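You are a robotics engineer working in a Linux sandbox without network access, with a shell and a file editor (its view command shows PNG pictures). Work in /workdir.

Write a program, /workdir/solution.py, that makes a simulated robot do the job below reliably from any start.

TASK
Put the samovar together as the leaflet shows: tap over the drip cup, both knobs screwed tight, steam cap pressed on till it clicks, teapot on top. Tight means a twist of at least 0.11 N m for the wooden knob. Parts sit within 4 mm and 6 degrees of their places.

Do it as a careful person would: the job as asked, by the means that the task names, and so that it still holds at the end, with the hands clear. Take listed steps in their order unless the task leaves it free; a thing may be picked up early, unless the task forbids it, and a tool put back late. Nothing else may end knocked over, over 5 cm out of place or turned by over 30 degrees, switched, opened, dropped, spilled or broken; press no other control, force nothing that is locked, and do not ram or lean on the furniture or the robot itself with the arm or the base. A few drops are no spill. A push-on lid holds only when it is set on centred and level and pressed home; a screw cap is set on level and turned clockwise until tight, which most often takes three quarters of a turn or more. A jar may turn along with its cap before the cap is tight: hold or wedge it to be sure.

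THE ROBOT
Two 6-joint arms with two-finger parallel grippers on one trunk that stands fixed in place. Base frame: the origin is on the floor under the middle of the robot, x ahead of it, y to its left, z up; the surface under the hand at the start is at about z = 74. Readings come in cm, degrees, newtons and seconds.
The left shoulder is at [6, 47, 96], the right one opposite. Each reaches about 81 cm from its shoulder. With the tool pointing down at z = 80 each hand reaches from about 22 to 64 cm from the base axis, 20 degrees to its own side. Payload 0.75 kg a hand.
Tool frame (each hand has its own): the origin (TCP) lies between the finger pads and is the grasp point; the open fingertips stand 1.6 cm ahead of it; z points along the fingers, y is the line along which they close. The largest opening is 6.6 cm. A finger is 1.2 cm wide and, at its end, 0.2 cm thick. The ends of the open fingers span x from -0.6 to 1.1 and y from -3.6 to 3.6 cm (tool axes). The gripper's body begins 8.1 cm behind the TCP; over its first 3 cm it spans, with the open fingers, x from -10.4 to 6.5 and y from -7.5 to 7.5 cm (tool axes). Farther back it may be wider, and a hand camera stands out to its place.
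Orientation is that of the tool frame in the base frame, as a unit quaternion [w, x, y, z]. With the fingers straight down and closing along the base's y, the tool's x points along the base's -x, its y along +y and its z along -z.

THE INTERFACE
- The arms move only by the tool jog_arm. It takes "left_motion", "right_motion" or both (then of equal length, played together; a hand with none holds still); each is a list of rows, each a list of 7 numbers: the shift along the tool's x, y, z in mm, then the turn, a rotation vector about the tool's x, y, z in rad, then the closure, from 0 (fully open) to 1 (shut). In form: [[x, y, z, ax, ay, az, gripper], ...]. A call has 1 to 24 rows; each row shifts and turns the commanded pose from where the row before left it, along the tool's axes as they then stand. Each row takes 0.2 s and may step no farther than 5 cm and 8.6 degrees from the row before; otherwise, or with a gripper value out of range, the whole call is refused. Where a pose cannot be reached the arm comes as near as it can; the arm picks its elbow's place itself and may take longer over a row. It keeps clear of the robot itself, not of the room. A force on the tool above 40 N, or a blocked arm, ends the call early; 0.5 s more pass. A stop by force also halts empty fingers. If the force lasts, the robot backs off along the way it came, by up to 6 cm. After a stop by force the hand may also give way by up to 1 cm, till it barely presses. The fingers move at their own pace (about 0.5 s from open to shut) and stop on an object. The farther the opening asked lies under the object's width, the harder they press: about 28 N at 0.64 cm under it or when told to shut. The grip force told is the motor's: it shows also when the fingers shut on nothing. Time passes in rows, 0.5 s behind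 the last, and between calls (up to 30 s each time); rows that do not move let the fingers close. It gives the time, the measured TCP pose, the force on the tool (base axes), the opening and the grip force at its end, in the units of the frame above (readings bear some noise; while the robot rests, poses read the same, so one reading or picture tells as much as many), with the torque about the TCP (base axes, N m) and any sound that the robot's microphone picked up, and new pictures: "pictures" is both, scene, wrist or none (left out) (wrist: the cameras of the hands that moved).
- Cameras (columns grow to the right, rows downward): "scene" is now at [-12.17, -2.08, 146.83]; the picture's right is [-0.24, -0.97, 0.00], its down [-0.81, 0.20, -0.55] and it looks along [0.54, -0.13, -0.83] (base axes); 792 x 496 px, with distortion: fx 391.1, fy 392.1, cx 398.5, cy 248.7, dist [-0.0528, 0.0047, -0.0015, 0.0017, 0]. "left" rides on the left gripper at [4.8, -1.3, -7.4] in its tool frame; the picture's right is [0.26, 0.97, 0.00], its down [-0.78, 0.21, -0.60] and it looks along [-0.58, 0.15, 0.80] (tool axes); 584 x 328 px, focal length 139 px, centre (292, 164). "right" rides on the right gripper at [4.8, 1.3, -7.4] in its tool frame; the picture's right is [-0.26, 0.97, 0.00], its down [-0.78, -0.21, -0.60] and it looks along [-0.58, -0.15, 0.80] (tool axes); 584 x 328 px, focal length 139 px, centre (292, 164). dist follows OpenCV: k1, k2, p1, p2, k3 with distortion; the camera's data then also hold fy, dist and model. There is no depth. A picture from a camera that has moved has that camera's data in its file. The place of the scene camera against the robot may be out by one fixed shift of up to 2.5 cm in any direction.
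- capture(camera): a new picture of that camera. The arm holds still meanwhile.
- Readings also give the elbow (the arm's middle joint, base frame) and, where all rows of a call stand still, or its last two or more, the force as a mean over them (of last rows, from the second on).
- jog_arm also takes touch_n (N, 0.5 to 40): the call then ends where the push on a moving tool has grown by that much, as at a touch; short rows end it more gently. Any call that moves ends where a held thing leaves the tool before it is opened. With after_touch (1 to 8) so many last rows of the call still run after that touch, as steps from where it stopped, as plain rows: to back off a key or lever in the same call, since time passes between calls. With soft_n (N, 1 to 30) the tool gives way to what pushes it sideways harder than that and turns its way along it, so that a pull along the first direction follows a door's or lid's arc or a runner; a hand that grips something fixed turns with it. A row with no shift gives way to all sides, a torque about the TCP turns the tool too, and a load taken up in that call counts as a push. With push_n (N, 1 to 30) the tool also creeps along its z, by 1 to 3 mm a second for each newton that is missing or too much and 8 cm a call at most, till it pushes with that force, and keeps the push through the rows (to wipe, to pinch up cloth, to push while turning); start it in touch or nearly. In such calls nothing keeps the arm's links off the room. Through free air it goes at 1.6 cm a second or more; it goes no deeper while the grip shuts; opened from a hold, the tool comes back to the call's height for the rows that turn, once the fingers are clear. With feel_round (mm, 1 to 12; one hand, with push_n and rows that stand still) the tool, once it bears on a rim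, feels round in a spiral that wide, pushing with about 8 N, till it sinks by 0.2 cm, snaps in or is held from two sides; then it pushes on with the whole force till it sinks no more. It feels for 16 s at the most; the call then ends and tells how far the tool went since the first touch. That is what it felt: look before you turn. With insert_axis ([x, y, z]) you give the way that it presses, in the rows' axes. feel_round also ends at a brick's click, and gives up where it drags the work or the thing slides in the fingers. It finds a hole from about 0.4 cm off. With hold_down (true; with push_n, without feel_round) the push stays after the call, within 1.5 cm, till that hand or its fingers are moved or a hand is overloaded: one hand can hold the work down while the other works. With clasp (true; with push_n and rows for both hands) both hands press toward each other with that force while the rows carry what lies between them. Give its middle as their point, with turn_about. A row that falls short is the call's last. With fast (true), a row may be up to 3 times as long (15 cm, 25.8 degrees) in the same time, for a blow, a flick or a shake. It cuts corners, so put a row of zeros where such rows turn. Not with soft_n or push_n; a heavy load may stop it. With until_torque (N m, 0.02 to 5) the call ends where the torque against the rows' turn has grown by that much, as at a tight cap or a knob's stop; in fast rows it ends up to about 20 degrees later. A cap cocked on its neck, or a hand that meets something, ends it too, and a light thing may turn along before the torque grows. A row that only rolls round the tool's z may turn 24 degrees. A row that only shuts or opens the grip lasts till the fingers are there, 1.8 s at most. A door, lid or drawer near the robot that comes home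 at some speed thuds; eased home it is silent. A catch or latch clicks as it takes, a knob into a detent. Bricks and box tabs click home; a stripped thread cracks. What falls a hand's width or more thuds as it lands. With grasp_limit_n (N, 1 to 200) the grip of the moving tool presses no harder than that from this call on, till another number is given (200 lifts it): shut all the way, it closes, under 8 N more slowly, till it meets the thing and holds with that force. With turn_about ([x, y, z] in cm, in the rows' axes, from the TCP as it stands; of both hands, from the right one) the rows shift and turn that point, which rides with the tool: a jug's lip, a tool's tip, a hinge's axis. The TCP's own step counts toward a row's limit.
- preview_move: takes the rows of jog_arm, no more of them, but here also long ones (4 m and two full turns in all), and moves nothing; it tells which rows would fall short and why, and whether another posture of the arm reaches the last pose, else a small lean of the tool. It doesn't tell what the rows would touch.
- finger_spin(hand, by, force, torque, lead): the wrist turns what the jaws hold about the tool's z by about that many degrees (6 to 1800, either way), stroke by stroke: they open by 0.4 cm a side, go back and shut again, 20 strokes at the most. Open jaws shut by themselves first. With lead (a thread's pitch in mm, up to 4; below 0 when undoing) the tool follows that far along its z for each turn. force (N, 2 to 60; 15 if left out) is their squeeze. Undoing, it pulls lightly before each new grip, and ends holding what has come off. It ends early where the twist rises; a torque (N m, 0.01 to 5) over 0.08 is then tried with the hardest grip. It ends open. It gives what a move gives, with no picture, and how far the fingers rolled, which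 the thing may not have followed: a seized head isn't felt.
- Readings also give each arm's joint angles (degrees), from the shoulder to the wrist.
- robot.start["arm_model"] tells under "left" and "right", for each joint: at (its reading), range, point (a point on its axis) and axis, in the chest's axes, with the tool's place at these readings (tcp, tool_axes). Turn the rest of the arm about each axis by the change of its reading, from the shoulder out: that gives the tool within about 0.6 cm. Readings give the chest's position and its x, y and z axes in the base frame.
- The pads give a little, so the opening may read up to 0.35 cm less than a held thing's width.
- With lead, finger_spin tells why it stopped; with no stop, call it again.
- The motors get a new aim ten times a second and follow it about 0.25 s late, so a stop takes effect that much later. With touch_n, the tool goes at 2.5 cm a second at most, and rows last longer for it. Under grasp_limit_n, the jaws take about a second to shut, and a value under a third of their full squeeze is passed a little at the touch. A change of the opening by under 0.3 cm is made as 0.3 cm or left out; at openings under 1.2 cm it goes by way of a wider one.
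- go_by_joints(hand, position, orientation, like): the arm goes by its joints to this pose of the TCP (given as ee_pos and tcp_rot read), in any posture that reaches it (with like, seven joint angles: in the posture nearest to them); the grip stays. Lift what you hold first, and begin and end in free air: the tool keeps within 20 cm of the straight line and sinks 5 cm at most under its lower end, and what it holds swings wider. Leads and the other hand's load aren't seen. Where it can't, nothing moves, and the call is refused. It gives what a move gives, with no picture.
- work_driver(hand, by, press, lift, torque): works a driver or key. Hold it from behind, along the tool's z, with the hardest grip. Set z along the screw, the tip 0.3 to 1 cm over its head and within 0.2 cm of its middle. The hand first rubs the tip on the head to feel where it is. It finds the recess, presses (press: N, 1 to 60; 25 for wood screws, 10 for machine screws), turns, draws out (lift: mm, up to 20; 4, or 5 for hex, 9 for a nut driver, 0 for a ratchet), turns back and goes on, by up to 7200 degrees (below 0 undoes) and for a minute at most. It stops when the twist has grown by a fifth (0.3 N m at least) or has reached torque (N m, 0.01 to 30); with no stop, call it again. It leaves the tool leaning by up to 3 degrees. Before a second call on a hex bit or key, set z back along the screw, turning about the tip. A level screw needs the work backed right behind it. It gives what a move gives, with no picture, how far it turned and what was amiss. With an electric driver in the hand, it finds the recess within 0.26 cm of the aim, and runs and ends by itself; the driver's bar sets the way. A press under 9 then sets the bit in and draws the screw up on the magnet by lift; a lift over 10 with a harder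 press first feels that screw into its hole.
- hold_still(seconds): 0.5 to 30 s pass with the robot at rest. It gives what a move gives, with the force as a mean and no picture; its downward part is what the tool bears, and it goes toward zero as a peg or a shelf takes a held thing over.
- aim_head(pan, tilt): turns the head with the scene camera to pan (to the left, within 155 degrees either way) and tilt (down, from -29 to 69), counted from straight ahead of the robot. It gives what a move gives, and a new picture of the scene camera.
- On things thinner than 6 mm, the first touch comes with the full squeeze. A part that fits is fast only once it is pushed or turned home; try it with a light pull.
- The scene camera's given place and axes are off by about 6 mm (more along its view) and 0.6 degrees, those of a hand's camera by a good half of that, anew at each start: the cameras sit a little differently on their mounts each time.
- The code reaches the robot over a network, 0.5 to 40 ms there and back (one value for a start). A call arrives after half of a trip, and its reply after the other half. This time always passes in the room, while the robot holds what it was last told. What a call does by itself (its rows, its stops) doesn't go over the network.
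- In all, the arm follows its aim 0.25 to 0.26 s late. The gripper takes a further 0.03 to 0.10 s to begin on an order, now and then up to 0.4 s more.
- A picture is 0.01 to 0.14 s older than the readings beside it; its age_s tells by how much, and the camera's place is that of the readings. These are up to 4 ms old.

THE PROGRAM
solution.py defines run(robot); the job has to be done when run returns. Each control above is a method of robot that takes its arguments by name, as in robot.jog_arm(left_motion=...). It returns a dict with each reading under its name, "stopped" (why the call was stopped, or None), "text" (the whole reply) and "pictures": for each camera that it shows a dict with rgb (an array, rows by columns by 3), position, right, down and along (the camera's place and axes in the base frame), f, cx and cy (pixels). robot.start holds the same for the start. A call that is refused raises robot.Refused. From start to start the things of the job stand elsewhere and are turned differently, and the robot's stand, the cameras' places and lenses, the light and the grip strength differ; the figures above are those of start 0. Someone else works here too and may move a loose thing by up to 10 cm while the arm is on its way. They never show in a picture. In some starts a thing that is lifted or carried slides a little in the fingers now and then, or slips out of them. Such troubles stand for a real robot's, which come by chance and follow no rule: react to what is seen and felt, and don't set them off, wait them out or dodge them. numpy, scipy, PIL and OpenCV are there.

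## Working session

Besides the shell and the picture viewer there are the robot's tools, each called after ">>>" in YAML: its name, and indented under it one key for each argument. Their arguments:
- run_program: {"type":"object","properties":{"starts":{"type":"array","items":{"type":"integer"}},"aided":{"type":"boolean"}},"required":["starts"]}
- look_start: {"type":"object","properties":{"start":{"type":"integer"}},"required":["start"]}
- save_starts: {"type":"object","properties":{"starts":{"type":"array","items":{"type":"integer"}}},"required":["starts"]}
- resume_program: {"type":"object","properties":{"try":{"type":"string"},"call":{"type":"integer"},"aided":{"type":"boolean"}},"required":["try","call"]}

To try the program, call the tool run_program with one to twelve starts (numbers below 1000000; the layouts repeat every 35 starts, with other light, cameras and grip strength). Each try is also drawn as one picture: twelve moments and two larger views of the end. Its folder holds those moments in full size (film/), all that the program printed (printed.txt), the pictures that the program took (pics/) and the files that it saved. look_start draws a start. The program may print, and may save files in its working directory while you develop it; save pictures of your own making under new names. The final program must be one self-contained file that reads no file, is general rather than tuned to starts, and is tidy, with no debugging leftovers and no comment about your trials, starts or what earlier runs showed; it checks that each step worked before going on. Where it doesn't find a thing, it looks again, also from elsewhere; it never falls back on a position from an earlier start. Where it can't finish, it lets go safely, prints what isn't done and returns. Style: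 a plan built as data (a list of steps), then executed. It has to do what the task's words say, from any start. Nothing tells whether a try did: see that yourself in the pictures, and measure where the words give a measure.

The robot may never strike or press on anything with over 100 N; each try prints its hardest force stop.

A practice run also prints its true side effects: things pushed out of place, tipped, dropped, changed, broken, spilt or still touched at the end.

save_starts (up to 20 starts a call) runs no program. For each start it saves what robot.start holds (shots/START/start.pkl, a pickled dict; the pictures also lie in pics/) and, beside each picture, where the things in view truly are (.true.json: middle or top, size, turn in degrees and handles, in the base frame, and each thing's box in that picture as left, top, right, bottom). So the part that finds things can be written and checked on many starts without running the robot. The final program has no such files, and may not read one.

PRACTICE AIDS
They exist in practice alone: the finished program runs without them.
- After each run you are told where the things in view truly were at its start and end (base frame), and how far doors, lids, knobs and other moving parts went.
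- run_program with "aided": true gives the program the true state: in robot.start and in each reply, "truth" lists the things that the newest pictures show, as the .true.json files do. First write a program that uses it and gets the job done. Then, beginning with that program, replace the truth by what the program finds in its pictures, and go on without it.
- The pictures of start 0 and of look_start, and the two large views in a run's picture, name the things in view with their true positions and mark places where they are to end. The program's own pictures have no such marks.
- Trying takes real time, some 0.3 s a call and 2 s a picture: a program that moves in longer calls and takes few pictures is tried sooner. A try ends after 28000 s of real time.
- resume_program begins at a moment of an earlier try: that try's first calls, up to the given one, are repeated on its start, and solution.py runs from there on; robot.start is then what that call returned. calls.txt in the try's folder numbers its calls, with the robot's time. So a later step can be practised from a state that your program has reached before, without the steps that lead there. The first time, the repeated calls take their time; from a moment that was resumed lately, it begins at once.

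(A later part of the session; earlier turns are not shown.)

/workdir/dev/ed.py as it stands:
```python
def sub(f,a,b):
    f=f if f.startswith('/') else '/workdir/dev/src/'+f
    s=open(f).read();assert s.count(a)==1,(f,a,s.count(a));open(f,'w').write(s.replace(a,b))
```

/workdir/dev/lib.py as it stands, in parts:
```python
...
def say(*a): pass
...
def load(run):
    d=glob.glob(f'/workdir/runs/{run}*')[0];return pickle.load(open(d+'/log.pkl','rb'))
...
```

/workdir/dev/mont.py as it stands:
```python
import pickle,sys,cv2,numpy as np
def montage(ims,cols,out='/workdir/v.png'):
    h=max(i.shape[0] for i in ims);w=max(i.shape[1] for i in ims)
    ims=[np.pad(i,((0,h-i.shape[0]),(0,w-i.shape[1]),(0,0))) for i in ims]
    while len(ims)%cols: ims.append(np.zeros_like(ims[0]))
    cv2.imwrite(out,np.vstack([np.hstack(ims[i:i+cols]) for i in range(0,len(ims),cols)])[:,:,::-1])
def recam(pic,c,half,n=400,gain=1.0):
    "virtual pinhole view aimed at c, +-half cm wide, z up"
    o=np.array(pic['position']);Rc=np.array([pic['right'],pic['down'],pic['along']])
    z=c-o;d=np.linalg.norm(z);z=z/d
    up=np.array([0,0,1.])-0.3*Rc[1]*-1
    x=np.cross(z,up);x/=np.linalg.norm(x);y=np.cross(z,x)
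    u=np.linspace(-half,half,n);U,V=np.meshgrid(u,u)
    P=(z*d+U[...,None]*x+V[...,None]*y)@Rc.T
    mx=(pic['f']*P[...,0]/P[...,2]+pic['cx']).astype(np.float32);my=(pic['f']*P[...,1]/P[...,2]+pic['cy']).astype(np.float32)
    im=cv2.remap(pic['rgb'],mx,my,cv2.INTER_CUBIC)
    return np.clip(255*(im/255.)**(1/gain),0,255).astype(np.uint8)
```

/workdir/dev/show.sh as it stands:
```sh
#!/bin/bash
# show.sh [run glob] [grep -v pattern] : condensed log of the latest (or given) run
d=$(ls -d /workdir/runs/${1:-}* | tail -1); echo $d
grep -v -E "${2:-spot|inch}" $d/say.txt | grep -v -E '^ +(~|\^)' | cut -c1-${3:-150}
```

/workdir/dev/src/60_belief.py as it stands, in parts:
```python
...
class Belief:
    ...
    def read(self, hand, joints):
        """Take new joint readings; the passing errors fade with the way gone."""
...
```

```bash
cd /workdir/dev; ./show.sh 021 'spot|inch|dip|drag|opened|width|pick|in hand' 220 | sed -n '/STEP first knob/,$p' | awk '!/TURN/ || NR%2==0'
```

```text
[305] STEP first knob
[305] LEG first knob right cost 6.8 False [ 40.66 -52.56  75.25] -> [ 41.9  -51.07  74.  ] yaw 80 lean 0 tilt 55
[327]   poke (0, 0) True [ 0.29 -0.1   0.4  -0.28 -0.72  0.11] TRUE z [74.3, 77.9] c [41.9, -51.5, 76.1] tilt 1 yaw -100.0 belief-err [0.29 0.34 0.1 ]
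[331]   down [ 0.15  0.04  0.12  0.12 -0.33  0.02] TRUE z [74.0, 77.6] c [41.7, -51.4, 75.8] tilt 1 yaw -100.0 belief-err [0.34 0.37 0.12]
[335]   placed first knob [-0.18  0.37  0.    0.02  0.01  0.97] TRUE z [74.0, 77.6] c [41.7, -51.3, 75.8] tilt 0 yaw -100.0 belief-err [0.02 0.6  0.  ]
[335] LEG first knob right cost 0.5 True [ 41.72 -50.7   74.  ] -> [40.07 -5.81 93.33] yaw -89 lean 0 tilt 0
[368]   poke [ 0.01 -0.6 ] True [ 0.23 -0.32  0.01  0.55 -0.23  0.01] TRUE z [93.6, 97.2] c [40.2, -6.0, 95.4] tilt 1 yaw 91.0 belief-err [ 0.1  -0.06 -0.3 ]
[379]   poke [0. 0.] True [0.05 0.03 0.01 0.02 0.04 0.02] TRUE z [93.4, 97.0] c [40.1, -5.7, 95.2] tilt 0 yaw 90.0 belief-err [ 0.01 -0.01 -0.11]
[379]   down [0.05 0.03 0.01 0.02 0.04 0.02] TRUE z [93.4, 97.0] c [40.1, -5.7, 95.2] tilt 0 yaw 90.0 belief-err [ 0.01 -0.01 -0.11]
[381]   TURN 20 lag 0.51 [-0.11, 0.01, 0.01] [0.7, 0.4, 0.6] 2.33 [40.07 -5.8  96.34] knob [40.1, -5.6, 95.2] y70.0 t0 lid [40.0, 0.6, 93.5] y-89.0 t0 ["right joints allow a turn about the tool's z of: [10.0, -330.0]"]
[384]   BACK [-0.06, 0.01, -0.03] [40.07 -5.96 96.28] knob [40.1, -5.6, 95.2] y53.0 t0 lid [40.0, 0.6, 93.5] y-89.0 t0
[385]   SHUT [-0.09, 0.04, 0.05] [40.09 -5.92 96.27] knob [40.2, -5.7, 95.2] y53.0 t0 lid [40.1, 0.5, 93.5] y-89.0 t0
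[386]   TURN 60 lag 3.06 [-0.2, -0.07, 0.01] [3.1, 3.3, 3.3] 2.33 [40.07 -5.9  96.25] knob [40.2, -5.8, 95.2] y34.0 t0 lid [40.1, 0.4, 93.5] y-89.0 t0 ["right joints allow a turn about the tool's z of: [310.0, -30.0]"]
[388]   TURN 100 lag 2.62 [-0.05, -0.05, 0.02] [-1.2, -1.0, 0.3] 2.33 [40.03 -5.88 96.27] knob [40.2, -5.9, 95.2] y-6.0 t0 lid [40.0, 0.4, 93.5] y-89.0 t0 ["right joints allow a turn about the tool's z of: [270.0, -70.0]
[390]   TURN 140 lag 2.87 [-0.03, -0.08, 0.03] [-1.0, -0.8, 0.9] 2.33 [39.93 -5.82 96.28] knob [40.0, -5.9, 95.2] y-46.0 t1 lid [40.0, 0.3, 93.6] y-90.0 t0 ["right joints allow a turn about the tool's z of: [230.0, -110.
[392]   TURN 180 lag 2.67 [-0.14, 0.07, 0.01] [1.8, 1.7, -0.2] 2.33 [39.94 -5.83 96.27] knob [39.9, -5.9, 95.2] y-86.0 t0 lid [40.0, 0.3, 93.6] y-91.0 t0 ["right joints allow a turn about the tool's z of: [190.0, -150.0]
[394]   TURN 220 lag 2.66 [-0.15, 0.03, 0.0] [1.8, 3.5, 0.0] 2.33 [40.01 -5.85 96.29] knob [39.9, -5.8, 95.2] y-126.0 t1 lid [40.0, 0.4, 93.6] y-92.0 t1 ["right joints allow a turn about the tool's z of: [150.0, -190.0]"
[396]   TURN 260 lag 2.57 [-0.03, -0.1, 0.04] [-1.8, -1.3, -0.1] 2.33 [39.95 -5.95 96.24] knob [39.8, -5.8, 95.2] y-166.0 t1 lid [40.0, 0.4, 93.6] y-92.0 t1 ["right joints allow a turn about the tool's z of: [110.0, -230
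[398]   TURN 300 lag 3.01 [-0.09, -0.02, 0.03] [-0.9, -1.4, 0.5] 2.33 [39.94 -5.95 96.24] knob [39.8, -5.7, 95.2] y154.0 t1 lid [40.1, 0.5, 93.6] y-92.0 t1 ["right joints allow a turn about the tool's z of: [70.0, -270.0
[400]   TURN 340 lag 2.69 [-0.06, -0.01, 0.03] [-1.6, -1.0, -1.0] 2.33 [39.95 -5.97 96.24] knob [39.9, -5.7, 95.2] y114.0 t0 lid [40.1, 0.5, 93.5] y-91.0 t0 ["right joints allow a turn about the tool's z of: [30.0, -310.
[403]   BACK [0.06, 0.0, -0.04] [40.1  -6.04 96.37] knob [40.0, -5.7, 95.1] y94.0 t0 lid [40.1, 0.5, 93.5] y-91.0 t0
[404]   SHUT [-0.09, -0.03, 0.0] [39.99 -6.04 96.41] knob [40.0, -5.9, 95.1] y95.0 t0 lid [39.9, 0.3, 93.5] y-89.0 t0
[405]   TURN 380 lag 2.68 [-0.17, 0.04, 0.04] [0.4, 0.3, 0.0] 2.33 [40.03 -5.98 96.41] knob [40.1, -5.9, 95.1] y76.0 t0 lid [40.0, 0.3, 93.5] y-90.0 t0 ["right joints allow a turn about the tool's z of: [310.0, -30.0]"]
[407]   TURN 420 lag 2.61 [-0.06, 0.03, 0.05] [1.1, 0.1, -0.4] 2.33 [40.04 -5.93 96.39] knob [40.1, -5.8, 95.1] y36.0 t1 lid [40.1, 0.4, 93.6] y-90.0 t1 ["right joints allow a turn about the tool's z of: [270.0, -70.0]"]
[409]   TURN 460 lag 2.89 [-0.16, 0.03, 0.0] [0.8, 1.8, 0.0] 2.33 [39.93 -5.92 96.38] knob [39.9, -5.9, 95.1] y-4.0 t0 lid [40.0, 0.3, 93.5] y-91.0 t0 ["right joints allow a turn about the tool's z of: [230.0, -110.0]"]
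[411]   TURN 476 lag 2.90 [-0.14, 0.12, 0.07] [2.2, 2.9, 2.3] 2.33 [39.96 -5.87 96.35] knob [40.0, -5.8, 95.1] y-20.0 t0 lid [40.1, 0.4, 93.5] y-91.0 t0 ["right joints allow a turn about the tool's z of: [220.0, -120.0]"
[413]   TURN 492 lag 2.59 [-0.07, -0.03, 0.03] [0.4, 1.8, 2.5] 2.33 [39.97 -5.88 96.35] knob [40.0, -5.8, 95.1] y-36.0 t0 lid [40.1, 0.4, 93.5] y-91.0 t0 ["right joints allow a turn about the tool's z of: [200.0, -140.0]
[415]   TURN 508 lag 2.67 [-0.01, 0.02, 0.01] [-1.0, -0.2, -0.5] 2.33 [39.97 -5.91 96.48] knob [39.9, -5.8, 95.2] y-52.0 t1 lid [40.0, 0.4, 93.6] y-91.0 t1 ["right joints allow a turn about the tool's z of: [190.0, -160.
[417]   TURN 524 lag 2.58 [-0.03, -0.05, 0.06] [-3.5, -3.2, -0.8] 2.33 [39.92 -5.92 96.51] knob [39.9, -5.8, 95.2] y-68.0 t1 lid [40.0, 0.4, 93.6] y-92.0 t1 ["right joints allow a turn about the tool's z of: [170.0, -170
[419]   TURN 540 lag 2.66 [-0.04, -0.1, 0.06] [-2.7, -3.1, -0.7] 2.33 [39.95 -5.91 96.51] knob [39.9, -5.8, 95.2] y-84.0 t1 lid [40.0, 0.4, 93.7] y-92.0 t1 ["right joints allow a turn about the tool's z of: [150.0, -190.
[421]   TURN 556 lag 2.86 [-0.13, -0.09, 0.06] [0.1, 0.2, -0.1] 2.33 [39.99 -5.88 96.45] knob [39.9, -5.8, 95.2] y-100.0 t1 lid [40.0, 0.4, 93.7] y-91.0 t1 ["right joints allow a turn about the tool's z of: [140.0, -200.
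[423]   TURN 572 lag 2.75 [-0.03, -0.04, 0.06] [-1.8, -1.2, -0.4] 2.33 [39.99 -5.88 96.45] knob [39.9, -5.8, 95.2] y-116.0 t2 lid [40.0, 0.4, 93.7] y-91.0 t2 ["right joints allow a turn about the tool's z of: [120.0, -22
[425]   TURN 588 lag 2.70 [-0.18, -0.02, 0.05] [-1.8, -1.4, -0.5] 2.33 [39.91 -5.99 96.38] knob [39.9, -5.9, 95.1] y-132.0 t1 lid [40.0, 0.3, 93.6] y-91.0 t1 ["right joints allow a turn about the tool's z of: [110.0, -24
[427]   TURN 604 lag 2.70 [-0.18, 0.02, 0.01] [-0.8, -1.1, -0.1] 2.33 [39.91 -5.98 96.38] knob [39.9, -5.9, 95.1] y-148.0 t1 lid [40.0, 0.4, 93.7] y-92.0 t1 ["right joints allow a turn about the tool's z of: [90.0, -250.
[429]   TURN 620 lag 2.89 [-0.08, -0.03, 0.0] [-2.5, -2.5, 0.4] 2.33 [39.9  -5.97 96.38] knob [39.9, -5.8, 95.1] y-164.0 t1 lid [40.0, 0.4, 93.7] y-92.0 t1 ["right joints allow a turn about the tool's z of: [70.0, -270.0
[431]   TURN 636 lag 2.77 [-0.15, 0.07, 0.04] [-1.4, -1.2, 0.1] 2.33 [39.89 -5.95 96.38] knob [39.9, -5.8, 95.1] y180.0 t0 lid [40.1, 0.4, 93.6] y-92.0 t0 ["right joints allow a turn about the tool's z of: [60.0, -280.0]
[433]   TURN 652 lag 2.70 [-0.11, 0.05, 0.04] [-1.3, -1.6, -0.1] 2.33 [39.91 -5.92 96.38] knob [39.9, -5.8, 95.1] y164.0 t0 lid [40.1, 0.4, 93.5] y-92.0 t0 ["right joints allow a turn about the tool's z of: [40.0, -300.0
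[435]   TURN 668 lag 3.02 [-0.08, 0.03, 0.06] [-1.4, -0.5, -0.2] 2.33 [39.94 -5.89 96.46] knob [39.9, -5.7, 95.2] y148.0 t1 lid [40.1, 0.4, 93.6] y-91.0 t1 ["right joints allow a turn about the tool's z of: [30.0, -320.0
[437]   TURN 684 lag 2.90 [0.09, -0.07, 0.0] [-2.5, -2.2, -0.6] 2.33 [40.01 -5.96 96.32] knob [40.0, -5.8, 95.0] y132.0 t0 lid [40.1, 0.4, 93.5] y-91.0 t0 ["right joints allow a turn about the tool's z of: [10.0, -330.0]
[439]   BACK [-0.03, -0.03, 0.01] [40.06 -6.03 96.31] knob [40.0, -5.8, 95.0] y132.0 t0 lid [40.1, 0.4, 93.5] y-91.0 t0
[440]   SHUT [-0.25, 0.02, -0.03] [40.02 -5.98 96.31] knob [40.0, -5.9, 95.0] y133.0 t0 lid [40.0, 0.3, 93.5] y-90.0 t0
[442]   TURN 700 lag 2.50 [-0.2, 0.05, 0.08] [0.1, 1.5, 0.4] 2.33 [40.08 -5.94 96.32] knob [40.1, -5.8, 95.0] y117.0 t0 lid [40.1, 0.4, 93.5] y-90.0 t0 ["right joints allow a turn about the tool's z of: [320.0, -20.0]"]
[444]   TURN 716 lag 2.51 [-0.08, -0.02, 0.01] [-1.6, -0.8, -0.8] 2.33 [40.06 -5.96 96.32] knob [40.1, -5.8, 95.0] y101.0 t0 lid [40.1, 0.4, 93.5] y-90.0 t0 ["right joints allow a turn about the tool's z of: [300.0, -40.
[446]   TURN 732 lag 2.59 [-0.13, 0.06, 0.07] [0.5, 1.0, 1.0] 2.33 [40.04 -5.93 96.32] knob [40.0, -5.8, 95.0] y85.0 t0 lid [40.1, 0.4, 93.6] y-90.0 t0 ["right joints allow a turn about the tool's z of: [290.0, -60.0]"]
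[448]   TURN 748 lag 2.79 [-0.08, -0.08, 0.04] [-1.3, -2.0, -0.7] 2.33 [39.95 -5.95 96.33] knob [39.9, -5.8, 95.0] y69.0 t0 lid [40.1, 0.4, 93.6] y-91.0 t0 ["right joints allow a turn about the tool's z of: [270.0, -70.0
[450]   TURN 764 lag 2.76 [-0.15, 0.05, 0.05] [1.4, 2.2, 0.0] 2.33 [40.01 -5.87 96.32] knob [40.0, -5.8, 95.0] y53.0 t1 lid [40.1, 0.5, 93.6] y-91.0 t1 ["right joints allow a turn about the tool's z of: [250.0, -90.0]"]
[452]   TURN 780 lag 2.76 [0.07, -0.14, 0.04] [-3.8, -2.8, 0.5] 2.33 [39.99 -5.93 96.33] knob [40.0, -5.9, 95.0] y37.0 t0 lid [40.0, 0.3, 93.5] y-91.0 t0 ["right joints allow a turn about the tool's z of: [240.0, -100.0]
[454]   TURN 796 lag 2.55 [-0.15, 0.06, 0.05] [0.9, 1.0, 0.9] 2.33 [40.02 -5.86 96.39] knob [40.0, -5.8, 95.1] y21.0 t0 lid [40.1, 0.4, 93.6] y-91.0 t0 ["right joints allow a turn about the tool's z of: [220.0, -120.0]"]
[456]   TURN 812 lag 2.90 [0.08, -0.23, 0.04] [-3.3, -2.4, 0.1] 2.33 [39.99 -5.96 96.35] knob [40.0, -5.9, 95.1] y5.0 t0 lid [40.0, 0.3, 93.5] y-91.0 t0 ["right joints allow a turn about the tool's z of: [210.0, -140.0]"
[458]   TURN 828 lag 2.59 [-0.16, -0.1, 0.02] [1.6, 2.9, 2.0] 2.33 [40.04 -5.9  96.31] knob [40.0, -5.8, 95.0] y-11.0 t0 lid [40.1, 0.4, 93.6] y-90.0 t0 ["right joints allow a turn about the tool's z of: [190.0, -150.0]"
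[460]   TURN 844 lag 2.64 [-0.04, -0.12, 0.0] [-1.4, -0.4, -1.0] 2.33 [40.07 -5.95 96.3 ] knob [40.1, -5.9, 95.0] y-27.0 t0 lid [40.1, 0.4, 93.5] y-90.0 t0 ["right joints allow a turn about the tool's z of: [170.0, -170.
[462]   TURN 860 lag 3.06 [-0.07, -0.21, 0.02] [-1.7, -1.0, -0.7] 2.33 [40.11 -5.99 96.3 ] knob [40.1, -5.9, 95.0] y-43.0 t1 lid [40.0, 0.3, 93.6] y-90.0 t1 ["right joints allow a turn about the tool's z of: [160.0, -180
[464]   TURN 876 lag 2.66 [-0.17, 0.06, 0.05] [2.6, 1.7, 0.2] 2.33 [40.08 -5.95 96.31] knob [40.1, -5.8, 95.0] y-59.0 t1 lid [40.1, 0.4, 93.6] y-90.0 t1 ["right joints allow a turn about the tool's z of: [140.0, -200.0]"
[466]   TURN 892 lag 2.91 [-0.17, 0.03, 0.04] [0.9, 2.3, 1.0] 2.33 [40.08 -5.98 96.31] knob [40.1, -5.9, 95.0] y-75.0 t1 lid [40.0, 0.3, 93.6] y-90.0 t1 ["right joints allow a turn about the tool's z of: [130.0, -220.0]"
[468]   TURN 908 lag 2.87 [-0.13, 0.06, 0.04] [0.9, 2.4, 0.3] 2.33 [40.12 -5.91 96.31] knob [40.1, -5.8, 95.0] y-91.0 t1 lid [40.1, 0.4, 93.6] y-90.0 t1 ["right joints allow a turn about the tool's z of: [110.0, -230.0]"
[470]   TURN 924 lag 2.49 [-0.01, -0.01, 0.01] [-2.5, -2.3, -1.0] 2.33 [40.02 -5.96 96.29] knob [40.0, -5.9, 95.0] y-107.0 t1 lid [40.0, 0.4, 93.6] y-90.0 t1 ["right joints allow a turn about the tool's z of: [90.0, -250
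[472]   TURN 940 lag 2.72 [-0.15, 0.04, -0.04] [0.6, 1.8, 0.6] 2.33 [40.03 -5.93 96.29] knob [40.0, -5.8, 95.0] y-123.0 t1 lid [40.1, 0.4, 93.6] y-91.0 t1 ["right joints allow a turn about the tool's z of: [80.0, -260.0]
[474]   TURN 956 lag 2.60 [-0.22, 0.1, 0.03] [1.4, 3.2, 1.8] 2.33 [40.04 -5.9  96.26] knob [40.0, -5.8, 95.0] y-139.0 t0 lid [40.1, 0.4, 93.5] y-90.0 t0 ["right joints allow a turn about the tool's z of: [60.0, -280.0]"]
[476]   TURN 972 lag 2.67 [-0.13, 0.12, 0.01] [2.4, 3.5, 5.1] 2.33 [40.05 -5.9  96.24] knob [40.0, -5.8, 95.0] y-155.0 t0 lid [40.1, 0.4, 93.5] y-90.0 t0 ["right joints allow a turn about the tool's z of: [50.0, -300.0]"
[478]   TURN 988 lag 2.77 [-0.1, -0.05, 0.05] [-1.6, 0.3, -0.6] 2.33 [40.02 -5.95 96.31] knob [40.0, -5.9, 95.0] y-171.0 t0 lid [40.1, 0.3, 93.5] y-91.0 t0 ["right joints allow a turn about the tool's z of: [30.0, -310.0
[480]   TURN 1004 lag 2.70 [-0.13, -0.02, 0.04] [-1.0, 0.1, 0.8] 2.33 [40.02 -5.95 96.31] knob [40.0, -5.8, 95.0] y173.0 t1 lid [40.1, 0.4, 93.6] y-91.0 t0 ["right joints allow a turn about the tool's z of: [10.0, -330.0
[482]   BACK [0.0, -0.04, 0.0] [40.07 -6.05 96.21] knob [40.0, -5.8, 94.9] y173.0 t0 lid [40.0, 0.4, 93.5] y-91.0 t0
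[483]   SHUT [-0.18, -0.09, 0.0] [40.04 -6.02 96.21] knob [40.0, -5.9, 94.9] y174.0 t0 lid [40.0, 0.3, 93.5] y-90.0 t0
[485]   TURN 1020 lag 2.78 [-0.16, -0.02, 0.01] [0.2, 1.9, -0.5] 2.33 [40.05 -6.02 96.21] knob [40.0, -5.9, 94.9] y158.0 t0 lid [40.0, 0.3, 93.5] y-90.0 t0 ["right joints allow a turn about the tool's z of: [320.0, -20.0
[487]   TURN 1036 lag 2.93 [-0.1, -0.06, 0.03] [-1.0, -1.0, 0.0] 2.33 [40.05 -6.01 96.21] knob [40.0, -5.9, 94.9] y142.0 t0 lid [40.0, 0.3, 93.5] y-90.0 t0 ["right joints allow a turn about the tool's z of: [300.0, -40.0
[489]   TURN 1052 lag 3.06 [-0.14, 0.0, 0.03] [1.1, 0.6, 0.0] 2.33 [40.05 -6.01 96.21] knob [40.0, -5.9, 94.9] y126.0 t0 lid [40.0, 0.3, 93.5] y-90.0 t0 ["right joints allow a turn about the tool's z of: [290.0, -60.0]"]
[491]   TURN 1068 lag 2.98 [-0.1, -0.03, 0.01] [-1.9, -1.2, -0.8] 2.33 [40.01 -6.02 96.23] knob [40.0, -5.9, 94.9] y110.0 t0 lid [40.0, 0.3, 93.5] y-90.0 t0 ["right joints allow a turn about the tool's z of: [270.0, -70.
[493]   TURN 1084 lag 2.74 [0.14, -0.1, 0.03] [-0.9, -0.6, -0.2] 2.33 [40.04 -6.   96.21] knob [40.0, -5.9, 94.9] y94.0 t0 lid [40.0, 0.3, 93.5] y-90.0 t0 ["right joints allow a turn about the tool's z of: [250.0, -90.0]
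[495]   TURN 1100 lag 2.60 [0.01, -0.14, 0.03] [0.0, 0.5, 0.6] 2.33 [40.04 -5.99 96.21] knob [40.0, -5.9, 94.9] y78.0 t0 lid [40.0, 0.3, 93.5] y-90.0 t0 ["right joints allow a turn about the tool's z of: [240.0, -100.0]"
[497]   TURN 1116 lag 2.99 [-0.02, -0.11, 0.04] [0.1, 1.2, -0.1] 2.33 [40.04 -5.99 96.21] knob [40.0, -5.9, 94.9] y62.0 t0 lid [40.0, 0.3, 93.5] y-90.0 t0 ["right joints allow a turn about the tool's z of: [220.0, -120.0
[499]   TURN 1132 lag 2.87 [-0.06, -0.15, 0.04] [-1.2, -0.8, -0.3] 2.33 [40.03 -5.99 96.22] knob [40.0, -5.9, 94.9] y46.0 t0 lid [40.0, 0.3, 93.5] y-90.0 t0 ["right joints allow a turn about the tool's z of: [210.0, -140
[501]   TURN 1148 lag 2.69 [-0.09, -0.1, 0.01] [-0.6, 1.0, 0.2] 2.33 [40.03 -5.99 96.22] knob [40.0, -5.9, 94.9] y30.0 t0 lid [40.0, 0.3, 93.5] y-90.0 t0 ["right joints allow a turn about the tool's z of: [190.0, -150.0]
[503]   TURN 1164 lag 2.59 [-0.13, -0.02, 0.04] [0.7, 1.1, 0.2] 2.33 [40.01 -5.98 96.23] knob [40.0, -5.9, 95.0] y14.0 t1 lid [40.0, 0.3, 93.6] y-90.0 t1 ["right joints allow a turn about the tool's z of: [170.0, -170.0]
[505]   TURN 1180 lag 2.47 [-0.13, -0.07, 0.02] [0.5, 1.8, 2.0] 2.33 [40.06 -5.92 96.21] knob [40.0, -5.8, 94.9] y-2.0 t1 lid [40.1, 0.4, 93.6] y-90.0 t1 ["right joints allow a turn about the tool's z of: [160.0, -180.0]
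[507]   TURN 1196 lag 2.42 [-0.11, -0.02, 0.05] [0.3, 0.3, 0.7] 2.33 [40.08 -5.95 96.22] knob [40.1, -5.8, 94.9] y-18.0 t1 lid [40.1, 0.4, 93.6] y-90.0 t1 ["right joints allow a turn about the tool's z of: [140.0, -200.0
[509]   TURN 1212 lag 2.68 [-0.11, 0.01, 0.04] [0.3, 0.8, -0.1] 2.33 [40.07 -5.95 96.22] knob [40.1, -5.8, 94.9] y-34.0 t1 lid [40.1, 0.4, 93.6] y-90.0 t1 ["right joints allow a turn about the tool's z of: [130.0, -220.0
< truncated lines 78-175 >
...3, 93.7] y-92.0 t1 ["left joints allow a turn about the tool's z of: [60.0, -280.0]"
[782]   TURN 1052 lag 0.20 [0.11, 0.02, 0.03] [1.4, -0.2, -0.6] 2.33 [40.08  6.37 96.29] knob [40.0, 6.5, 95.1] y-42.0 t2 lid [39.8, 0.3, 93.7] y-92.0 t2 ["left joints allow a turn about the tool's z of: [40.0, -300.0]"]
[784]   TURN 1068 lag 0.42 [0.1, -0.06, 0.03] [-1.5, 1.5, -3.1] 2.33 [40.01  6.4  96.37] knob [39.9, 6.6, 95.2] y-57.0 t2 lid [39.8, 0.4, 93.8] y-92.0 t2 ["left joints allow a turn about the tool's z of: [30.0, -320.0]"]
[786]   TURN 1084 lag 0.52 [0.05, -0.05, 0.03] [0.0, 1.5, -3.0] 2.33 [40.09  6.35 96.37] knob [40.0, 6.5, 95.2] y-73.0 t2 lid [39.8, 0.3, 93.9] y-92.0 t2 ["left joints allow a turn about the tool's z of: [10.0, -330.0]"]
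[788]   BACK [-0.04, -0.05, 0.01] [39.85  6.19 96.37] knob [40.1, 6.5, 94.9] y-73.0 t0 lid [39.8, 0.3, 93.5] y-92.0 t0
[789]   SHUT [-0.02, -0.08, -0.02] [39.93  6.29 96.46] knob [39.9, 6.5, 95.0] y-72.0 t0 lid [39.9, 0.3, 93.5] y-90.0 t0
[791]   TURN 1100 lag 0.44 [-0.04, 0.12, 0.03] [1.5, -0.9, 0.7] 2.33 [40.01  6.25 96.39] knob [40.0, 6.5, 94.9] y-88.0 t0 lid [39.8, 0.3, 93.5] y-92.0 t0 ["left joints allow a turn about the tool's z of: [310.0, -30.0]"]
[793]   TURN 1116 lag 0.24 [0.1, 0.28, 0.01] [3.2, -3.3, 1.4] 2.33 [39.96  6.26 96.35] knob [40.0, 6.5, 94.9] y-104.0 t0 lid [39.8, 0.3, 93.5] y-92.0 t0 ["left joints allow a turn about the tool's z of: [300.0, -40.0]"]
[795]   TURN 1132 lag 0.16 [0.09, 0.31, 0.03] [2.0, -2.6, 2.0] 2.33 [39.94  6.25 96.35] knob [40.0, 6.5, 94.9] y-120.0 t0 lid [39.8, 0.3, 93.5] y-92.0 t0 ["left joints allow a turn about the tool's z of: [280.0, -60.0]"]
[797]   TURN 1148 lag 0.37 [0.06, -0.03, -0.01] [-2.1, 2.6, -0.5] 2.33 [39.9   6.32 96.42] knob [40.0, 6.5, 95.0] y-136.0 t0 lid [39.8, 0.3, 93.5] y-92.0 t0 ["left joints allow a turn about the tool's z of: [270.0, -80.0
[799]   TURN 1164 lag 0.31 [0.09, 0.07, 0.02] [1.0, -0.1, -0.5] 2.33 [40.02  6.28 96.42] knob [40.1, 6.5, 94.9] y-152.0 t0 lid [39.8, 0.3, 93.5] y-93.0 t0 ["left joints allow a turn about the tool's z of: [250.0, -90.0]"
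[801]   TURN 1180 lag 0.32 [0.09, 0.07, 0.02] [0.6, 0.1, 0.3] 2.33 [40.    6.31 96.42] knob [40.1, 6.5, 94.9] y-168.0 t0 lid [39.8, 0.3, 93.5] y-93.0 t0 ["left joints allow a turn about the tool's z of: [230.0, -110.0]"]
[803]   TURN 1196 lag 0.10 [0.13, 0.01, 0.02] [-0.7, 0.9, 1.9] 2.33 [40.03  6.31 96.35] knob [40.1, 6.5, 94.9] y176.0 t0 lid [39.8, 0.3, 93.5] y-93.0 t0 ["left joints allow a turn about the tool's z of: [220.0, -120.0]"]
[805]   TURN 1212 lag 0.25 [0.2, 0.03, 0.04] [-0.2, 0.7, 0.6] 2.33 [39.95  6.37 96.58] knob [40.1, 6.5, 95.1] y160.0 t0 lid [39.8, 0.3, 93.7] y-92.0 t0 ["left joints allow a turn about the tool's z of: [200.0, -140.0]"]
[807]   TURN 1228 lag 0.41 [0.04, -0.06, 0.04] [-2.3, 3.8, 0.2] 2.33 [39.95  6.36 96.58] knob [40.0, 6.5, 95.1] y144.0 t0 lid [39.8, 0.3, 93.7] y-92.0 t0 ["left joints allow a turn about the tool's z of: [190.0, -160.0]"
[809]   TURN 1244 lag 0.01 [0.15, -0.02, 0.05] [-0.3, 0.6, -0.1] 2.33 [40.02  6.41 96.56] knob [40.1, 6.5, 95.1] y128.0 t1 lid [39.8, 0.3, 93.7] y-93.0 t1 ["left joints allow a turn about the tool's z of: [170.0, -170.0]
[811]   TURN 1260 lag 0.32 [-0.02, 0.03, 0.04] [0.6, 2.0, 0.0] 2.33 [40.05  6.38 96.53] knob [40.1, 6.5, 95.1] y112.0 t1 lid [39.8, 0.3, 93.6] y-93.0 t1 ["left joints allow a turn about the tool's z of: [150.0, -190.0]"]
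[813]   TURN 1276 lag 0.33 [0.12, 0.01, -0.02] [0.1, 1.0, -1.0] 2.33 [40.02  6.4  96.57] knob [40.1, 6.5, 95.1] y96.0 t1 lid [39.8, 0.3, 93.7] y-92.0 t1 ["left joints allow a turn about the tool's z of: [140.0, -200.0]"]
[815]   TURN 1292 lag 0.34 [0.08, 0.06, 0.04] [0.6, 1.7, -0.6] 2.33 [40.02  6.41 96.57] knob [40.0, 6.5, 95.1] y80.0 t1 lid [39.8, 0.3, 93.7] y-92.0 t1 ["left joints allow a turn about the tool's z of: [120.0, -220.0]"]
[817]   TURN 1308 lag 0.26 [0.13, 0.05, 0.06] [0.2, 0.7, 0.5] 2.33 [40.01  6.41 96.58] knob [40.0, 6.5, 95.1] y64.0 t2 lid [39.8, 0.3, 93.7] y-92.0 t2 ["left joints allow a turn about the tool's z of: [110.0, -240.0]"]
[819]   TURN 1324 lag 0.51 [0.05, -0.09, 0.02] [-3.0, 3.6, 0.1] 2.33 [40.02  6.38 96.59] knob [40.0, 6.5, 95.1] y48.0 t2 lid [39.9, 0.3, 93.8] y-92.0 t2 ["left joints allow a turn about the tool's z of: [90.0, -250.0]"]
[821]   TURN 1340 lag 0.35 [0.13, 0.05, 0.04] [1.4, 0.7, -0.3] 2.33 [40.08  6.36 96.57] knob [40.0, 6.5, 95.1] y32.0 t2 lid [39.9, 0.2, 93.8] y-92.0 t2 ["left joints allow a turn about the tool's z of: [70.0, -270.0]"]
[823]   TURN 1356 lag 0.35 [0.13, 0.14, 0.08] [3.1, -2.6, 0.7] 2.33 [40.08  6.36 96.53] knob [40.0, 6.5, 95.1] y16.0 t2 lid [39.9, 0.2, 93.8] y-92.0 t2 ["left joints allow a turn about the tool's z of: [60.0, -280.0]"]
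[825]   TURN 1372 lag 0.41 [0.01, -0.07, 0.05] [1.0, 1.0, 0.5] 2.33 [40.03  6.36 96.44] knob [40.0, 6.5, 95.0] y0.0 t2 lid [39.8, 0.3, 93.7] y-92.0 t2 ["left joints allow a turn about the tool's z of: [40.0, -300.0]"]
[827]   TURN 1388 lag 0.33 [0.11, 0.03, 0.0] [-0.4, 0.0, -0.4] 2.33 [40.01  6.4  96.43] knob [40.0, 6.5, 94.9] y-16.0 t1 lid [39.8, 0.3, 93.7] y-92.0 t1 ["left joints allow a turn about the tool's z of: [30.0, -320.0]"]
[829]   TURN 1404 lag 0.20 [0.16, 0.03, 0.04] [1.5, -0.2, 1.2] 2.33 [40.    6.4  96.43] knob [40.0, 6.6, 94.9] y-32.0 t1 lid [39.8, 0.4, 93.7] y-92.0 t1 ["left joints allow a turn about the tool's z of: [10.0, -330.0]"]
[831]   BACK [0.09, 0.0, 0.01] [39.94  6.16 96.66] knob [40.0, 6.5, 94.8] y-32.0 t0 lid [39.8, 0.3, 93.5] y-92.0 t0
[832]   SHUT [-0.06, 0.02, -0.02] [39.97  6.17 96.66] knob [39.9, 6.5, 94.8] y-32.0 t0 lid [39.8, 0.3, 93.5] y-91.0 t0
[834]   TURN 1420 lag 0.10 [-0.05, 0.23, -0.01] [1.5, -1.1, 0.4] 2.29 [39.94  6.15 96.66] knob [39.9, 6.5, 94.8] y-47.0 t0 lid [39.8, 0.3, 93.5] y-92.0 t0 ["left joints allow a turn about the tool's z of: [310.0, -30.0]"
[836]   TURN 1436 lag 0.01 [-0.06, 0.14, 0.05] [0.0, -0.7, -0.3] 2.29 [39.89  6.16 96.64] knob [39.9, 6.5, 94.8] y-63.0 t0 lid [39.8, 0.3, 93.5] y-92.0 t0 ["left joints allow a turn about the tool's z of: [300.0, -40.0]"
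[838]   TURN 1452 lag 0.01 [-0.1, -0.05, 0.0] [-3.4, 2.1, 0.4] 2.29 [39.82  6.28 96.71] knob [39.9, 6.6, 94.9] y-79.0 t0 lid [39.7, 0.4, 93.5] y-92.0 t0 ["left joints allow a turn about the tool's z of: [280.0, -60.0]"]
[840]   TURN 1468 lag 0.02 [-0.03, 0.04, 0.03] [-1.7, 3.0, -0.7] 2.29 [39.88  6.24 96.7 ] knob [40.0, 6.5, 94.9] y-95.0 t0 lid [39.8, 0.3, 93.6] y-92.0 t0 ["left joints allow a turn about the tool's z of: [270.0, -80.0]"
[842]   TURN 1484 lag 0.23 [0.11, 0.07, 0.06] [0.3, -0.4, 0.8] 2.29 [39.88  6.26 96.74] knob [40.1, 6.5, 94.9] y-111.0 t1 lid [39.8, 0.3, 93.6] y-93.0 t1 ["left joints allow a turn about the tool's z of: [250.0, -90.0]"]
[844]   TURN 1500 lag 0.37 [0.08, 0.06, 0.0] [-1.1, 1.6, 0.4] 2.29 [39.91  6.29 96.74] knob [40.1, 6.5, 94.9] y-127.0 t1 lid [39.8, 0.3, 93.6] y-93.0 t1 ["left joints allow a turn about the tool's z of: [230.0, -110.0]"]
[846]   TURN 1516 lag 0.31 [0.16, 0.12, 0.02] [0.9, -0.5, 0.4] 2.29 [39.96  6.32 96.75] knob [40.2, 6.5, 94.9] y-143.0 t1 lid [39.8, 0.3, 93.6] y-93.0 t1 ["left joints allow a turn about the tool's z of: [220.0, -120.0]"
[848]   TURN 1532 lag 0.19 [0.11, 0.05, 0.04] [-1.0, 2.8, -0.8] 2.29 [40.02  6.35 96.74] knob [40.2, 6.4, 94.9] y-159.0 t1 lid [39.9, 0.3, 93.6] y-94.0 t1 ["left joints allow a turn about the tool's z of: [200.0, -140.0]
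[850]   TURN 1548 lag 0.20 [0.02, 0.06, 0.0] [-0.5, 3.7, -0.1] 2.29 [40.06  6.39 96.74] knob [40.2, 6.4, 94.9] y-175.0 t1 lid [39.9, 0.2, 93.6] y-94.0 t1 ["left joints allow a turn about the tool's z of: [190.0, -160.0]"
[852]   TURN 1564 lag 0.53 [-0.06, 0.08, 0.06] [-2.1, 4.1, 0.0] 2.29 [40.05  6.42 96.71] knob [40.2, 6.4, 94.9] y169.0 t1 lid [39.9, 0.2, 93.6] y-94.0 t1 ["left joints allow a turn about the tool's z of: [170.0, -170.0]"
[854]   TURN 1580 lag 0.34 [0.01, 0.15, 0.02] [0.3, 1.5, 1.5] 2.29 [40.11  6.41 96.74] knob [40.2, 6.4, 94.9] y153.0 t1 lid [39.8, 0.2, 93.6] y-94.0 t1 ["left joints allow a turn about the tool's z of: [150.0, -190.0]"]
[856]   TURN 1596 lag 0.36 [0.07, 0.22, -0.01] [1.3, 0.6, 0.8] 2.29 [40.12  6.41 96.74] knob [40.2, 6.4, 94.9] y137.0 t1 lid [39.8, 0.2, 93.6] y-94.0 t1 ["left joints allow a turn about the tool's z of: [140.0, -200.0]"]
[858]   TURN 1612 lag 0.11 [0.13, 0.21, 0.03] [0.6, -0.5, 0.3] 2.29 [40.12  6.42 96.74] knob [40.1, 6.4, 94.9] y121.0 t1 lid [39.7, 0.2, 93.6] y-94.0 t1 ["left joints allow a turn about the tool's z of: [120.0, -220.0]"]
[860]   TURN 1628 lag 0.45 [0.11, 0.17, 0.01] [1.1, 0.4, 1.1] 2.29 [40.14  6.44 96.7 ] knob [40.1, 6.4, 94.9] y106.0 t1 lid [39.7, 0.2, 93.6] y-94.0 t1 ["left joints allow a turn about the tool's z of: [110.0, -240.0]"]
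[862]   TURN 1644 lag 0.54 [0.03, 0.13, -0.01] [-0.7, 2.0, 0.0] 2.29 [40.16  6.44 96.7 ] knob [40.1, 6.4, 94.9] y90.0 t1 lid [39.7, 0.2, 93.7] y-94.0 t1 ["left joints allow a turn about the tool's z of: [90.0, -250.0]"]
[864]   TURN 1660 lag 0.13 [0.15, 0.21, 0.04] [1.9, -1.9, 0.7] 2.29 [40.18  6.44 96.71] knob [40.1, 6.5, 94.9] y73.0 t2 lid [39.7, 0.3, 93.7] y-93.0 t2 ["left joints allow a turn about the tool's z of: [70.0, -270.0]"]
[866]   TURN 1676 lag 0.33 [0.23, 0.12, 0.02] [2.7, -2.5, 2.2] 2.29 [40.24  6.45 96.6 ] knob [40.1, 6.5, 94.8] y58.0 t1 lid [39.8, 0.3, 93.6] y-93.0 t1 ["left joints allow a turn about the tool's z of: [60.0, -280.0]"]
[868]   TURN 1692 lag 0.19 [0.08, -0.05, 0.01] [-2.4, 2.8, 1.1] 2.29 [40.08  6.44 96.63] knob [39.9, 6.6, 94.8] y41.0 t0 lid [39.7, 0.4, 93.6] y-92.0 t0 ["left joints allow a turn about the tool's z of: [40.0, -300.0]"]
[870]   TURN 1708 lag 0.43 [0.08, -0.06, 0.07] [-2.2, 3.1, 0.2] 2.29 [40.06  6.42 96.65] knob [39.9, 6.6, 94.8] y26.0 t1 lid [39.7, 0.4, 93.6] y-92.0 t0 ["left joints allow a turn about the tool's z of: [30.0, -320.0]"]
[872]   TURN 1724 lag 0.21 [0.19, 0.08, 0.07] [0.0, -0.4, -0.3] 2.29 [40.08  6.29 96.74] knob [39.9, 6.5, 94.9] y9.0 t1 lid [39.8, 0.3, 93.7] y-92.0 t1 ["left joints allow a turn about the tool's z of: [10.0, -330.0]"]
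[874]   BACK [-0.08, -0.02, 0.0] [39.87  6.21 96.78] knob [39.9, 6.5, 94.7] y9.0 t0 lid [39.8, 0.3, 93.5] y-92.0 t0
[875]   SHUT [-0.13, 0.13, -0.03] [39.87  6.2  96.78] knob [39.9, 6.5, 94.8] y10.0 t0 lid [39.8, 0.3, 93.5] y-91.0 t0
[879]   placed second knob [ 0.05  0.05 -0.03 -0.03 -0.21  0.75] TRUE z [92.9, 96.5] c [39.9, 6.4, 94.7] tilt 0 yaw 9.0 belief-err [0.2  0.03 0.45]
[879] STEP steam cap
[879] LEG steam cap right cost 2.0 True [ 24.48 -13.54  73.96] -> [34.15  0.28 92.75] yaw -91 lean 0 tilt 10
[912]   poke [0. 0.] True [-0.1  -0.05  0.21 -0.91  0.18 -0.09] TRUE z [92.9, 95.1] c [33.9, 0.3, 94.0] tilt 1 yaw -90.0 belief-err [ 0.15 -0.13  0.02]
[918] SOUND heard: snap
[920]   down [-0.06  0.03  0.08 -0.76  0.1  -0.13] TRUE z [92.8, 94.9] c [34.0, 0.3, 93.9] tilt 1 yaw -90.0 belief-err [ 0.09 -0.05 -0.01]
[921] PRESS 3 ["right joints allow a turn about the tool's z of: [160.0, -190.0]"] [-0.06  0.03  0.08 -0.74  0.11 -0.23] [1.8, -0.5, 5.5] TRUE z [92.8, 94.9] c [34.0, 0.3, 93.9] tilt 1 yaw -90.0 belief-err [ 0.09 -0.05 -
[922] PRESS 6 ["right joints allow a turn about the tool's z of: [160.0, -190.0]"] [-0.06  0.03  0.08 -0.57  0.06 -0.28] [1.2, 0.0, 8.8] TRUE z [92.8, 94.9] c [34.0, 0.3, 93.9] tilt 0 yaw -90.0 belief-err [ 0.08 -0.05 -0
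[923] PRESS 9 ["right joints allow a turn about the tool's z of: [160.0, -190.0]"] [-0.06  0.03  0.09 -0.51 -0.   -0.27] [1.5, 2.9, 9.4] TRUE z [92.8, 94.9] c [34.0, 0.3, 93.9] tilt 0 yaw -90.0 belief-err [ 0.08 -0.05 -0
[924] PRESS 12 ["right joints allow a turn about the tool's z of: [160.0, -190.0]"] [-0.12 -0.    0.06 -0.4  -0.01 -0.25] [2.9, 3.6, 13.0] TRUE z [92.8, 94.9] c [33.9, 0.3, 93.9] tilt 0 yaw -90.0 belief-err [ 0.13 -0.08 
[925] PRESS 15 ["right joints allow a turn about the tool's z of: [160.0, -190.0]"] [-0.38 -0.08  0.02 -0.84  0.16 -0.13] [-1.4, -0.7, 12.1] TRUE z [92.7, 94.9] c [33.7, 0.2, 93.8] tilt 1 yaw -90.0 belief-err [ 0.06 -0.0
[926] PRESS 18 ["right joints allow a turn about the tool's z of: [160.0, -190.0]"] [-0.38 -0.08  0.02 -0.84  0.16 -0.13] [0.2, 0.5, 13.9] TRUE z [92.7, 94.9] c [33.7, 0.2, 93.8] tilt 1 yaw -90.0 belief-err [ 0.06 -0.06 
[927] PRESS 22 ["right joints allow a turn about the tool's z of: [160.0, -190.0]"] [-0.51 -0.09 -0.12 -0.77  0.33 -0.06] [0.6, 2.1, 20.6] TRUE z [92.7, 94.9] c [33.5, 0.2, 93.8] tilt 2 yaw -90.0 belief-err [ 0.13 -0.07 
[928] PRESS 26 ["right joints allow a turn about the tool's z of: [160.0, -190.0]"] [-0.72 -0.16 -0.38 -1.3   0.51  0.09] [-0.7, 1.2, 20.5] TRUE z [92.7, 94.9] c [33.3, 0.1, 93.8] tilt 3 yaw -90.0 belief-err [ 0.13 -0.04
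[929] PRESS 30 ["right joints allow a turn about the tool's z of: [160.0, -190.0]"] [-0.98 -0.23 -0.46 -1.78  0.66  0.37] [-2.6, 0.3, 24.3] TRUE z [92.6, 94.8] c [33.0, 0.1, 93.7] tilt 4 yaw -90.0 belief-err [ 0.17 -0.11
[934]   placed steam cap [ 0.01 -0.03 -0.19 -1.42  1.35 -0.3 ] TRUE z [92.8, 94.9] c [33.9, 0.3, 93.9] tilt 0 yaw -90.0 belief-err [ 0.23 -0.1  -0.28]
[934] STEP crown
[934] LEG crown right cost 0.6 True [ 54.8  -38.77  73.97] -> [39.92  0.17 95.17] yaw 75 lean 0 tilt 20
[973]   poke [0. 0.] True [ 0.13  0.08  1.42 -0.18  0.31 -0.17] TRUE z [96.7, 101.3] c [39.8, 0.3, 99.0] tilt 0 yaw 80.0 belief-err [ 0.24 -0.02 -0.16]
[983]   down [ 0.24  0.18 -0.13 -0.47  0.17 -0.5 ] TRUE z [95.2, 99.8] c [39.9, 0.4, 97.5] tilt 0 yaw 80.0 belief-err [ 0.25 -0.03 -0.21]
[987]   placed crown [ 0.28  0.14 -0.11 -0.47  0.19 -0.53] TRUE z [95.2, 99.7] c [39.9, 0.4, 97.4] tilt 0 yaw 80.0 belief-err [ 0.29 -0.05 -0.08]
[987] STEP teapot
[987] LEG teapot right cost 1.4 True [ 33.48 -41.42  73.96] -> [40.2   0.36 98.26] yaw -90 lean 0 tilt 30
[993] TROUBLE the teapot is not where it was
[993] LEG teapot right cost 1.4 True [ 33.53 -41.32  73.95] -> [40.2   0.37 98.21] yaw -90 lean 0 tilt 30
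[1029]   poke [0. 0.] True [-0.07 -0.01  0.72 -0.55  0.69  0.25] TRUE z [98.5, 106.8] c [40.2, 0.9, 102.7] tilt 1 yaw -91.0 belief-err [-0.12 -1.08  0.16]
[1038]   down [ 0.14  0.19  0.49 -0.45  0.64  0.29] TRUE z [98.3, 106.5] c [40.4, 1.1, 102.4] tilt 1 yaw -91.0 belief-err [-0.11 -1.08  0.22]
[1042]   placed teapot [ 0.03  0.06  0.62  0.11 -0.37  0.17] TRUE z [98.4, 106.3] c [40.2, 0.9, 102.3] tilt 0 yaw -91.0 belief-err [-0.02 -1.01  0.45]
[1042] STEP teapot lid
[1042] LEG teapot lid right cost 1.9 True [ 25.53 -24.19  74.02] -> [ 40.18   0.37 106.1 ] yaw 60 lean 0 tilt 42
[1075]   poke [0. 0.] True [-0.15 -0.01 -0.18 -1.28  0.84  0.33] TRUE z [105.8, 109.3] c [40.1, 0.7, 107.6] tilt 1 yaw 60.0 belief-err [ 0.05 -0.17 -0.01]
[1077]   down [-0.18  0.07 -0.34 -1.49  0.79  0.37] TRUE z [105.7, 109.2] c [40.1, 0.8, 107.4] tilt 2 yaw 60.0 belief-err [ 0.02 -0.19  0.03]
[1081]   placed teapot lid [-0.16  0.07 -0.37 -1.52  0.75  0.39] TRUE z [105.6, 108.9] c [40.1, 1.0, 107.2] tilt 0 yaw 61.0 belief-err [ 0.04 -0.4   0.19]
```

```bash
cd /workdir/dev
grep -E '^\[(89[0-9]|90[0-9]|91[0-9])\]' ../runs/021_start2/say.txt | grep -E 'dip|SOUND' | cut -c1-60 | tr '\n' ';' | tr -s ' '; echo; grep -E 'spot teapot  |spot crown' ../runs/021_start2/say.txt | tail -16 | cut -c1-150; grep -E 'STEP' ../runs/021_start2/say.txt | tr '\n' ' '; python3 - <<'EOF'
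exec(open('lib.py').read())
L,V=load('021')
import re
st=[(int(m[1]),m[2]) for m in re.finditer(r'\[(\d+)\] STEP (.*)',open('../runs/021_start2/say.txt').read())]
print([(n,L[i-1][2]['time']) for i,n in st])
print(sum(l[0]=='capture' for l in L))
EOF
```

```text
[908] dip 0.2 0.07 F 0.83;[909] dip 0.4 0.24 F 0.74;[910] dip 0.6 0.49 F 1.0;[911] dip 0.8 0.73 F 1.53;[912] dip 1.0 1.21 F 0.22;[913] dip 0.2 0.01 F 1.45;[914] dip 0.4 0.02 F 5.68;[915] dip 0.6 0.03 F 6.03;[916] dip 0.8 0.03 F 6.93;[917] dip 1.0 0.04 F 11.35;[918] SOUND heard: snap;[918] dip 1.2 0.13 F 11.07;[919] dip 1.4 0.13 F 11.44;
[949]     spot teapot      BAD d24 sh0.38 n120/107 sur5.1 [ 0.17 -0.56  0.13] [-0.5  0.6  0.4] true-fit [-0.11  0.65 -0.14] yaw -0 tilt 0
[953]     spot crown       ok  d13 sh0.73 n76/76 sur0.1 [-0.04 -0.03  0.  ] [ 0.2  0.4 -0. ] true-fit [-0.06 -0.02  0.1 ] yaw 5 tilt 1
[955]     spot crown       ok  d13 sh0.80 n76/76 sur0.0 [-0.01 -0.   -0.01] [-0.   0.1  0. ] true-fit [-0.23 -0.    0.08] yaw 5 tilt 0
[987]     spot crown       ok  d16 sh0.70 n99/99 sur0.0 [ 0.03 -0.05  0.01] [-0.1  0.  -0. ] true-fit [-0.29  0.07  0.1 ] yaw 6 tilt 0
[989]     spot crown       ok  d20 sh0.64 n99/99 sur0.8 [ 0.01  0.05 -0.15] [ 0.4  0.1 -0. ] true-fit [-0.3   0.    0.24] yaw 170 tilt 0
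[993]     spot teapot      BAD d18 sh0.37 n145/145 sur4.0 [ 0.09 -0.34  0.3 ] [ 0.1 -0.2  0.4] true-fit [-0.04  0.44 -0.31] yaw -0 tilt 0
[996]     spot crown       ok  d21 sh0.64 n99/99 sur0.7 [ 0.01  0.05 -0.14] [ 0.4  0.1 -0. ] true-fit [-0.3  -0.01  0.27] yaw 170 tilt 0
[1000]     spot teapot      ok  d18 sh0.68 n146/154 sur9.4 [-0.17 -0.74  0.58] [ 0.2 -0.1  1.3] true-fit [ 0.17  0.74 -0.58] yaw -1 tilt 0
[1002]     spot teapot      ok  d16 sh0.61 n165/164 sur1.2 [-0.02 -0.09  0.12] [-0.1  0.1  0.1] true-fit [ 0.31  0.73 -0.17] yaw -1 tilt 0
[1010]     spot teapot      ok  d15 sh0.58 n141/139 sur0.5 [0.   0.   0.06] [-0.2 -0.6  0.6] true-fit [ 0.23  0.72 -0.1 ] yaw -2 tilt 1
[1014]     spot teapot      ok  d15 sh0.57 n140/141 sur0.1 [ 0.   -0.01  0.01] [-0.2 -0.4 -0.1] true-fit [ 0.16  0.88 -0.27] yaw -1 tilt 0
[1016]     spot teapot      ok  d15 sh0.57 n140/140 sur0.0 [ 0.   -0.01 -0.01] [-0.1 -0.1 -0.1] true-fit [ 0.14  0.96 -0.27] yaw -1 tilt 1
[1042]     spot teapot      ok  d18 sh0.67 n152/152 sur0.7 [-0.15 -0.12  0.21] [ 0.6 -1.  -0.1] true-fit [ 0.05  1.   -0.53] yaw -1 tilt 0
[1062]     spot teapot      ok  d22 sh0.64 n26/21 sur2.2 [0.21 0.31 0.25] [ 0.4 -0.3 -0. ] true-fit [-0.19  0.7  -0.7 ] yaw -1 tilt 0
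[1064]     spot teapot      ok  d20 sh0.57 n34/34 sur0.5 [0.   0.1  0.08] [ 0.1 -0.1 -0.2] true-fit [-0.09  0.76 -0.55] yaw -1 tilt 0
[1081]     spot teapot      BAD d23 sh0.43 n102/77 sur0.7 [0.02 0.16 0.13] [ 0.2 -0.3 -0.2] true-fit [-0.14  0.66 -0.6 ] yaw -1 tilt 0
[3] STEP foot [58] STEP ash pan [99] STEP grate [142] STEP urn [212] STEP tap key [248] STEP ring lid [305] STEP first knob [573] STEP second knob [879] STEP steam cap [934] STEP crown [987] STEP teapot [1042] STEP teapot lid [('foot', 4.6), ('ash pan', 103.2), ('grate', 161.7), ('urn', 218.5), ('tap key', 325.6), ('ring lid', 370.0), ('first knob', 449.4), ('second knob', 790.3), ('steam cap', 1182.7), ('crown', 1263.8), ('teapot', 1331.1), ('teapot lid', 1407.0)]
101
```

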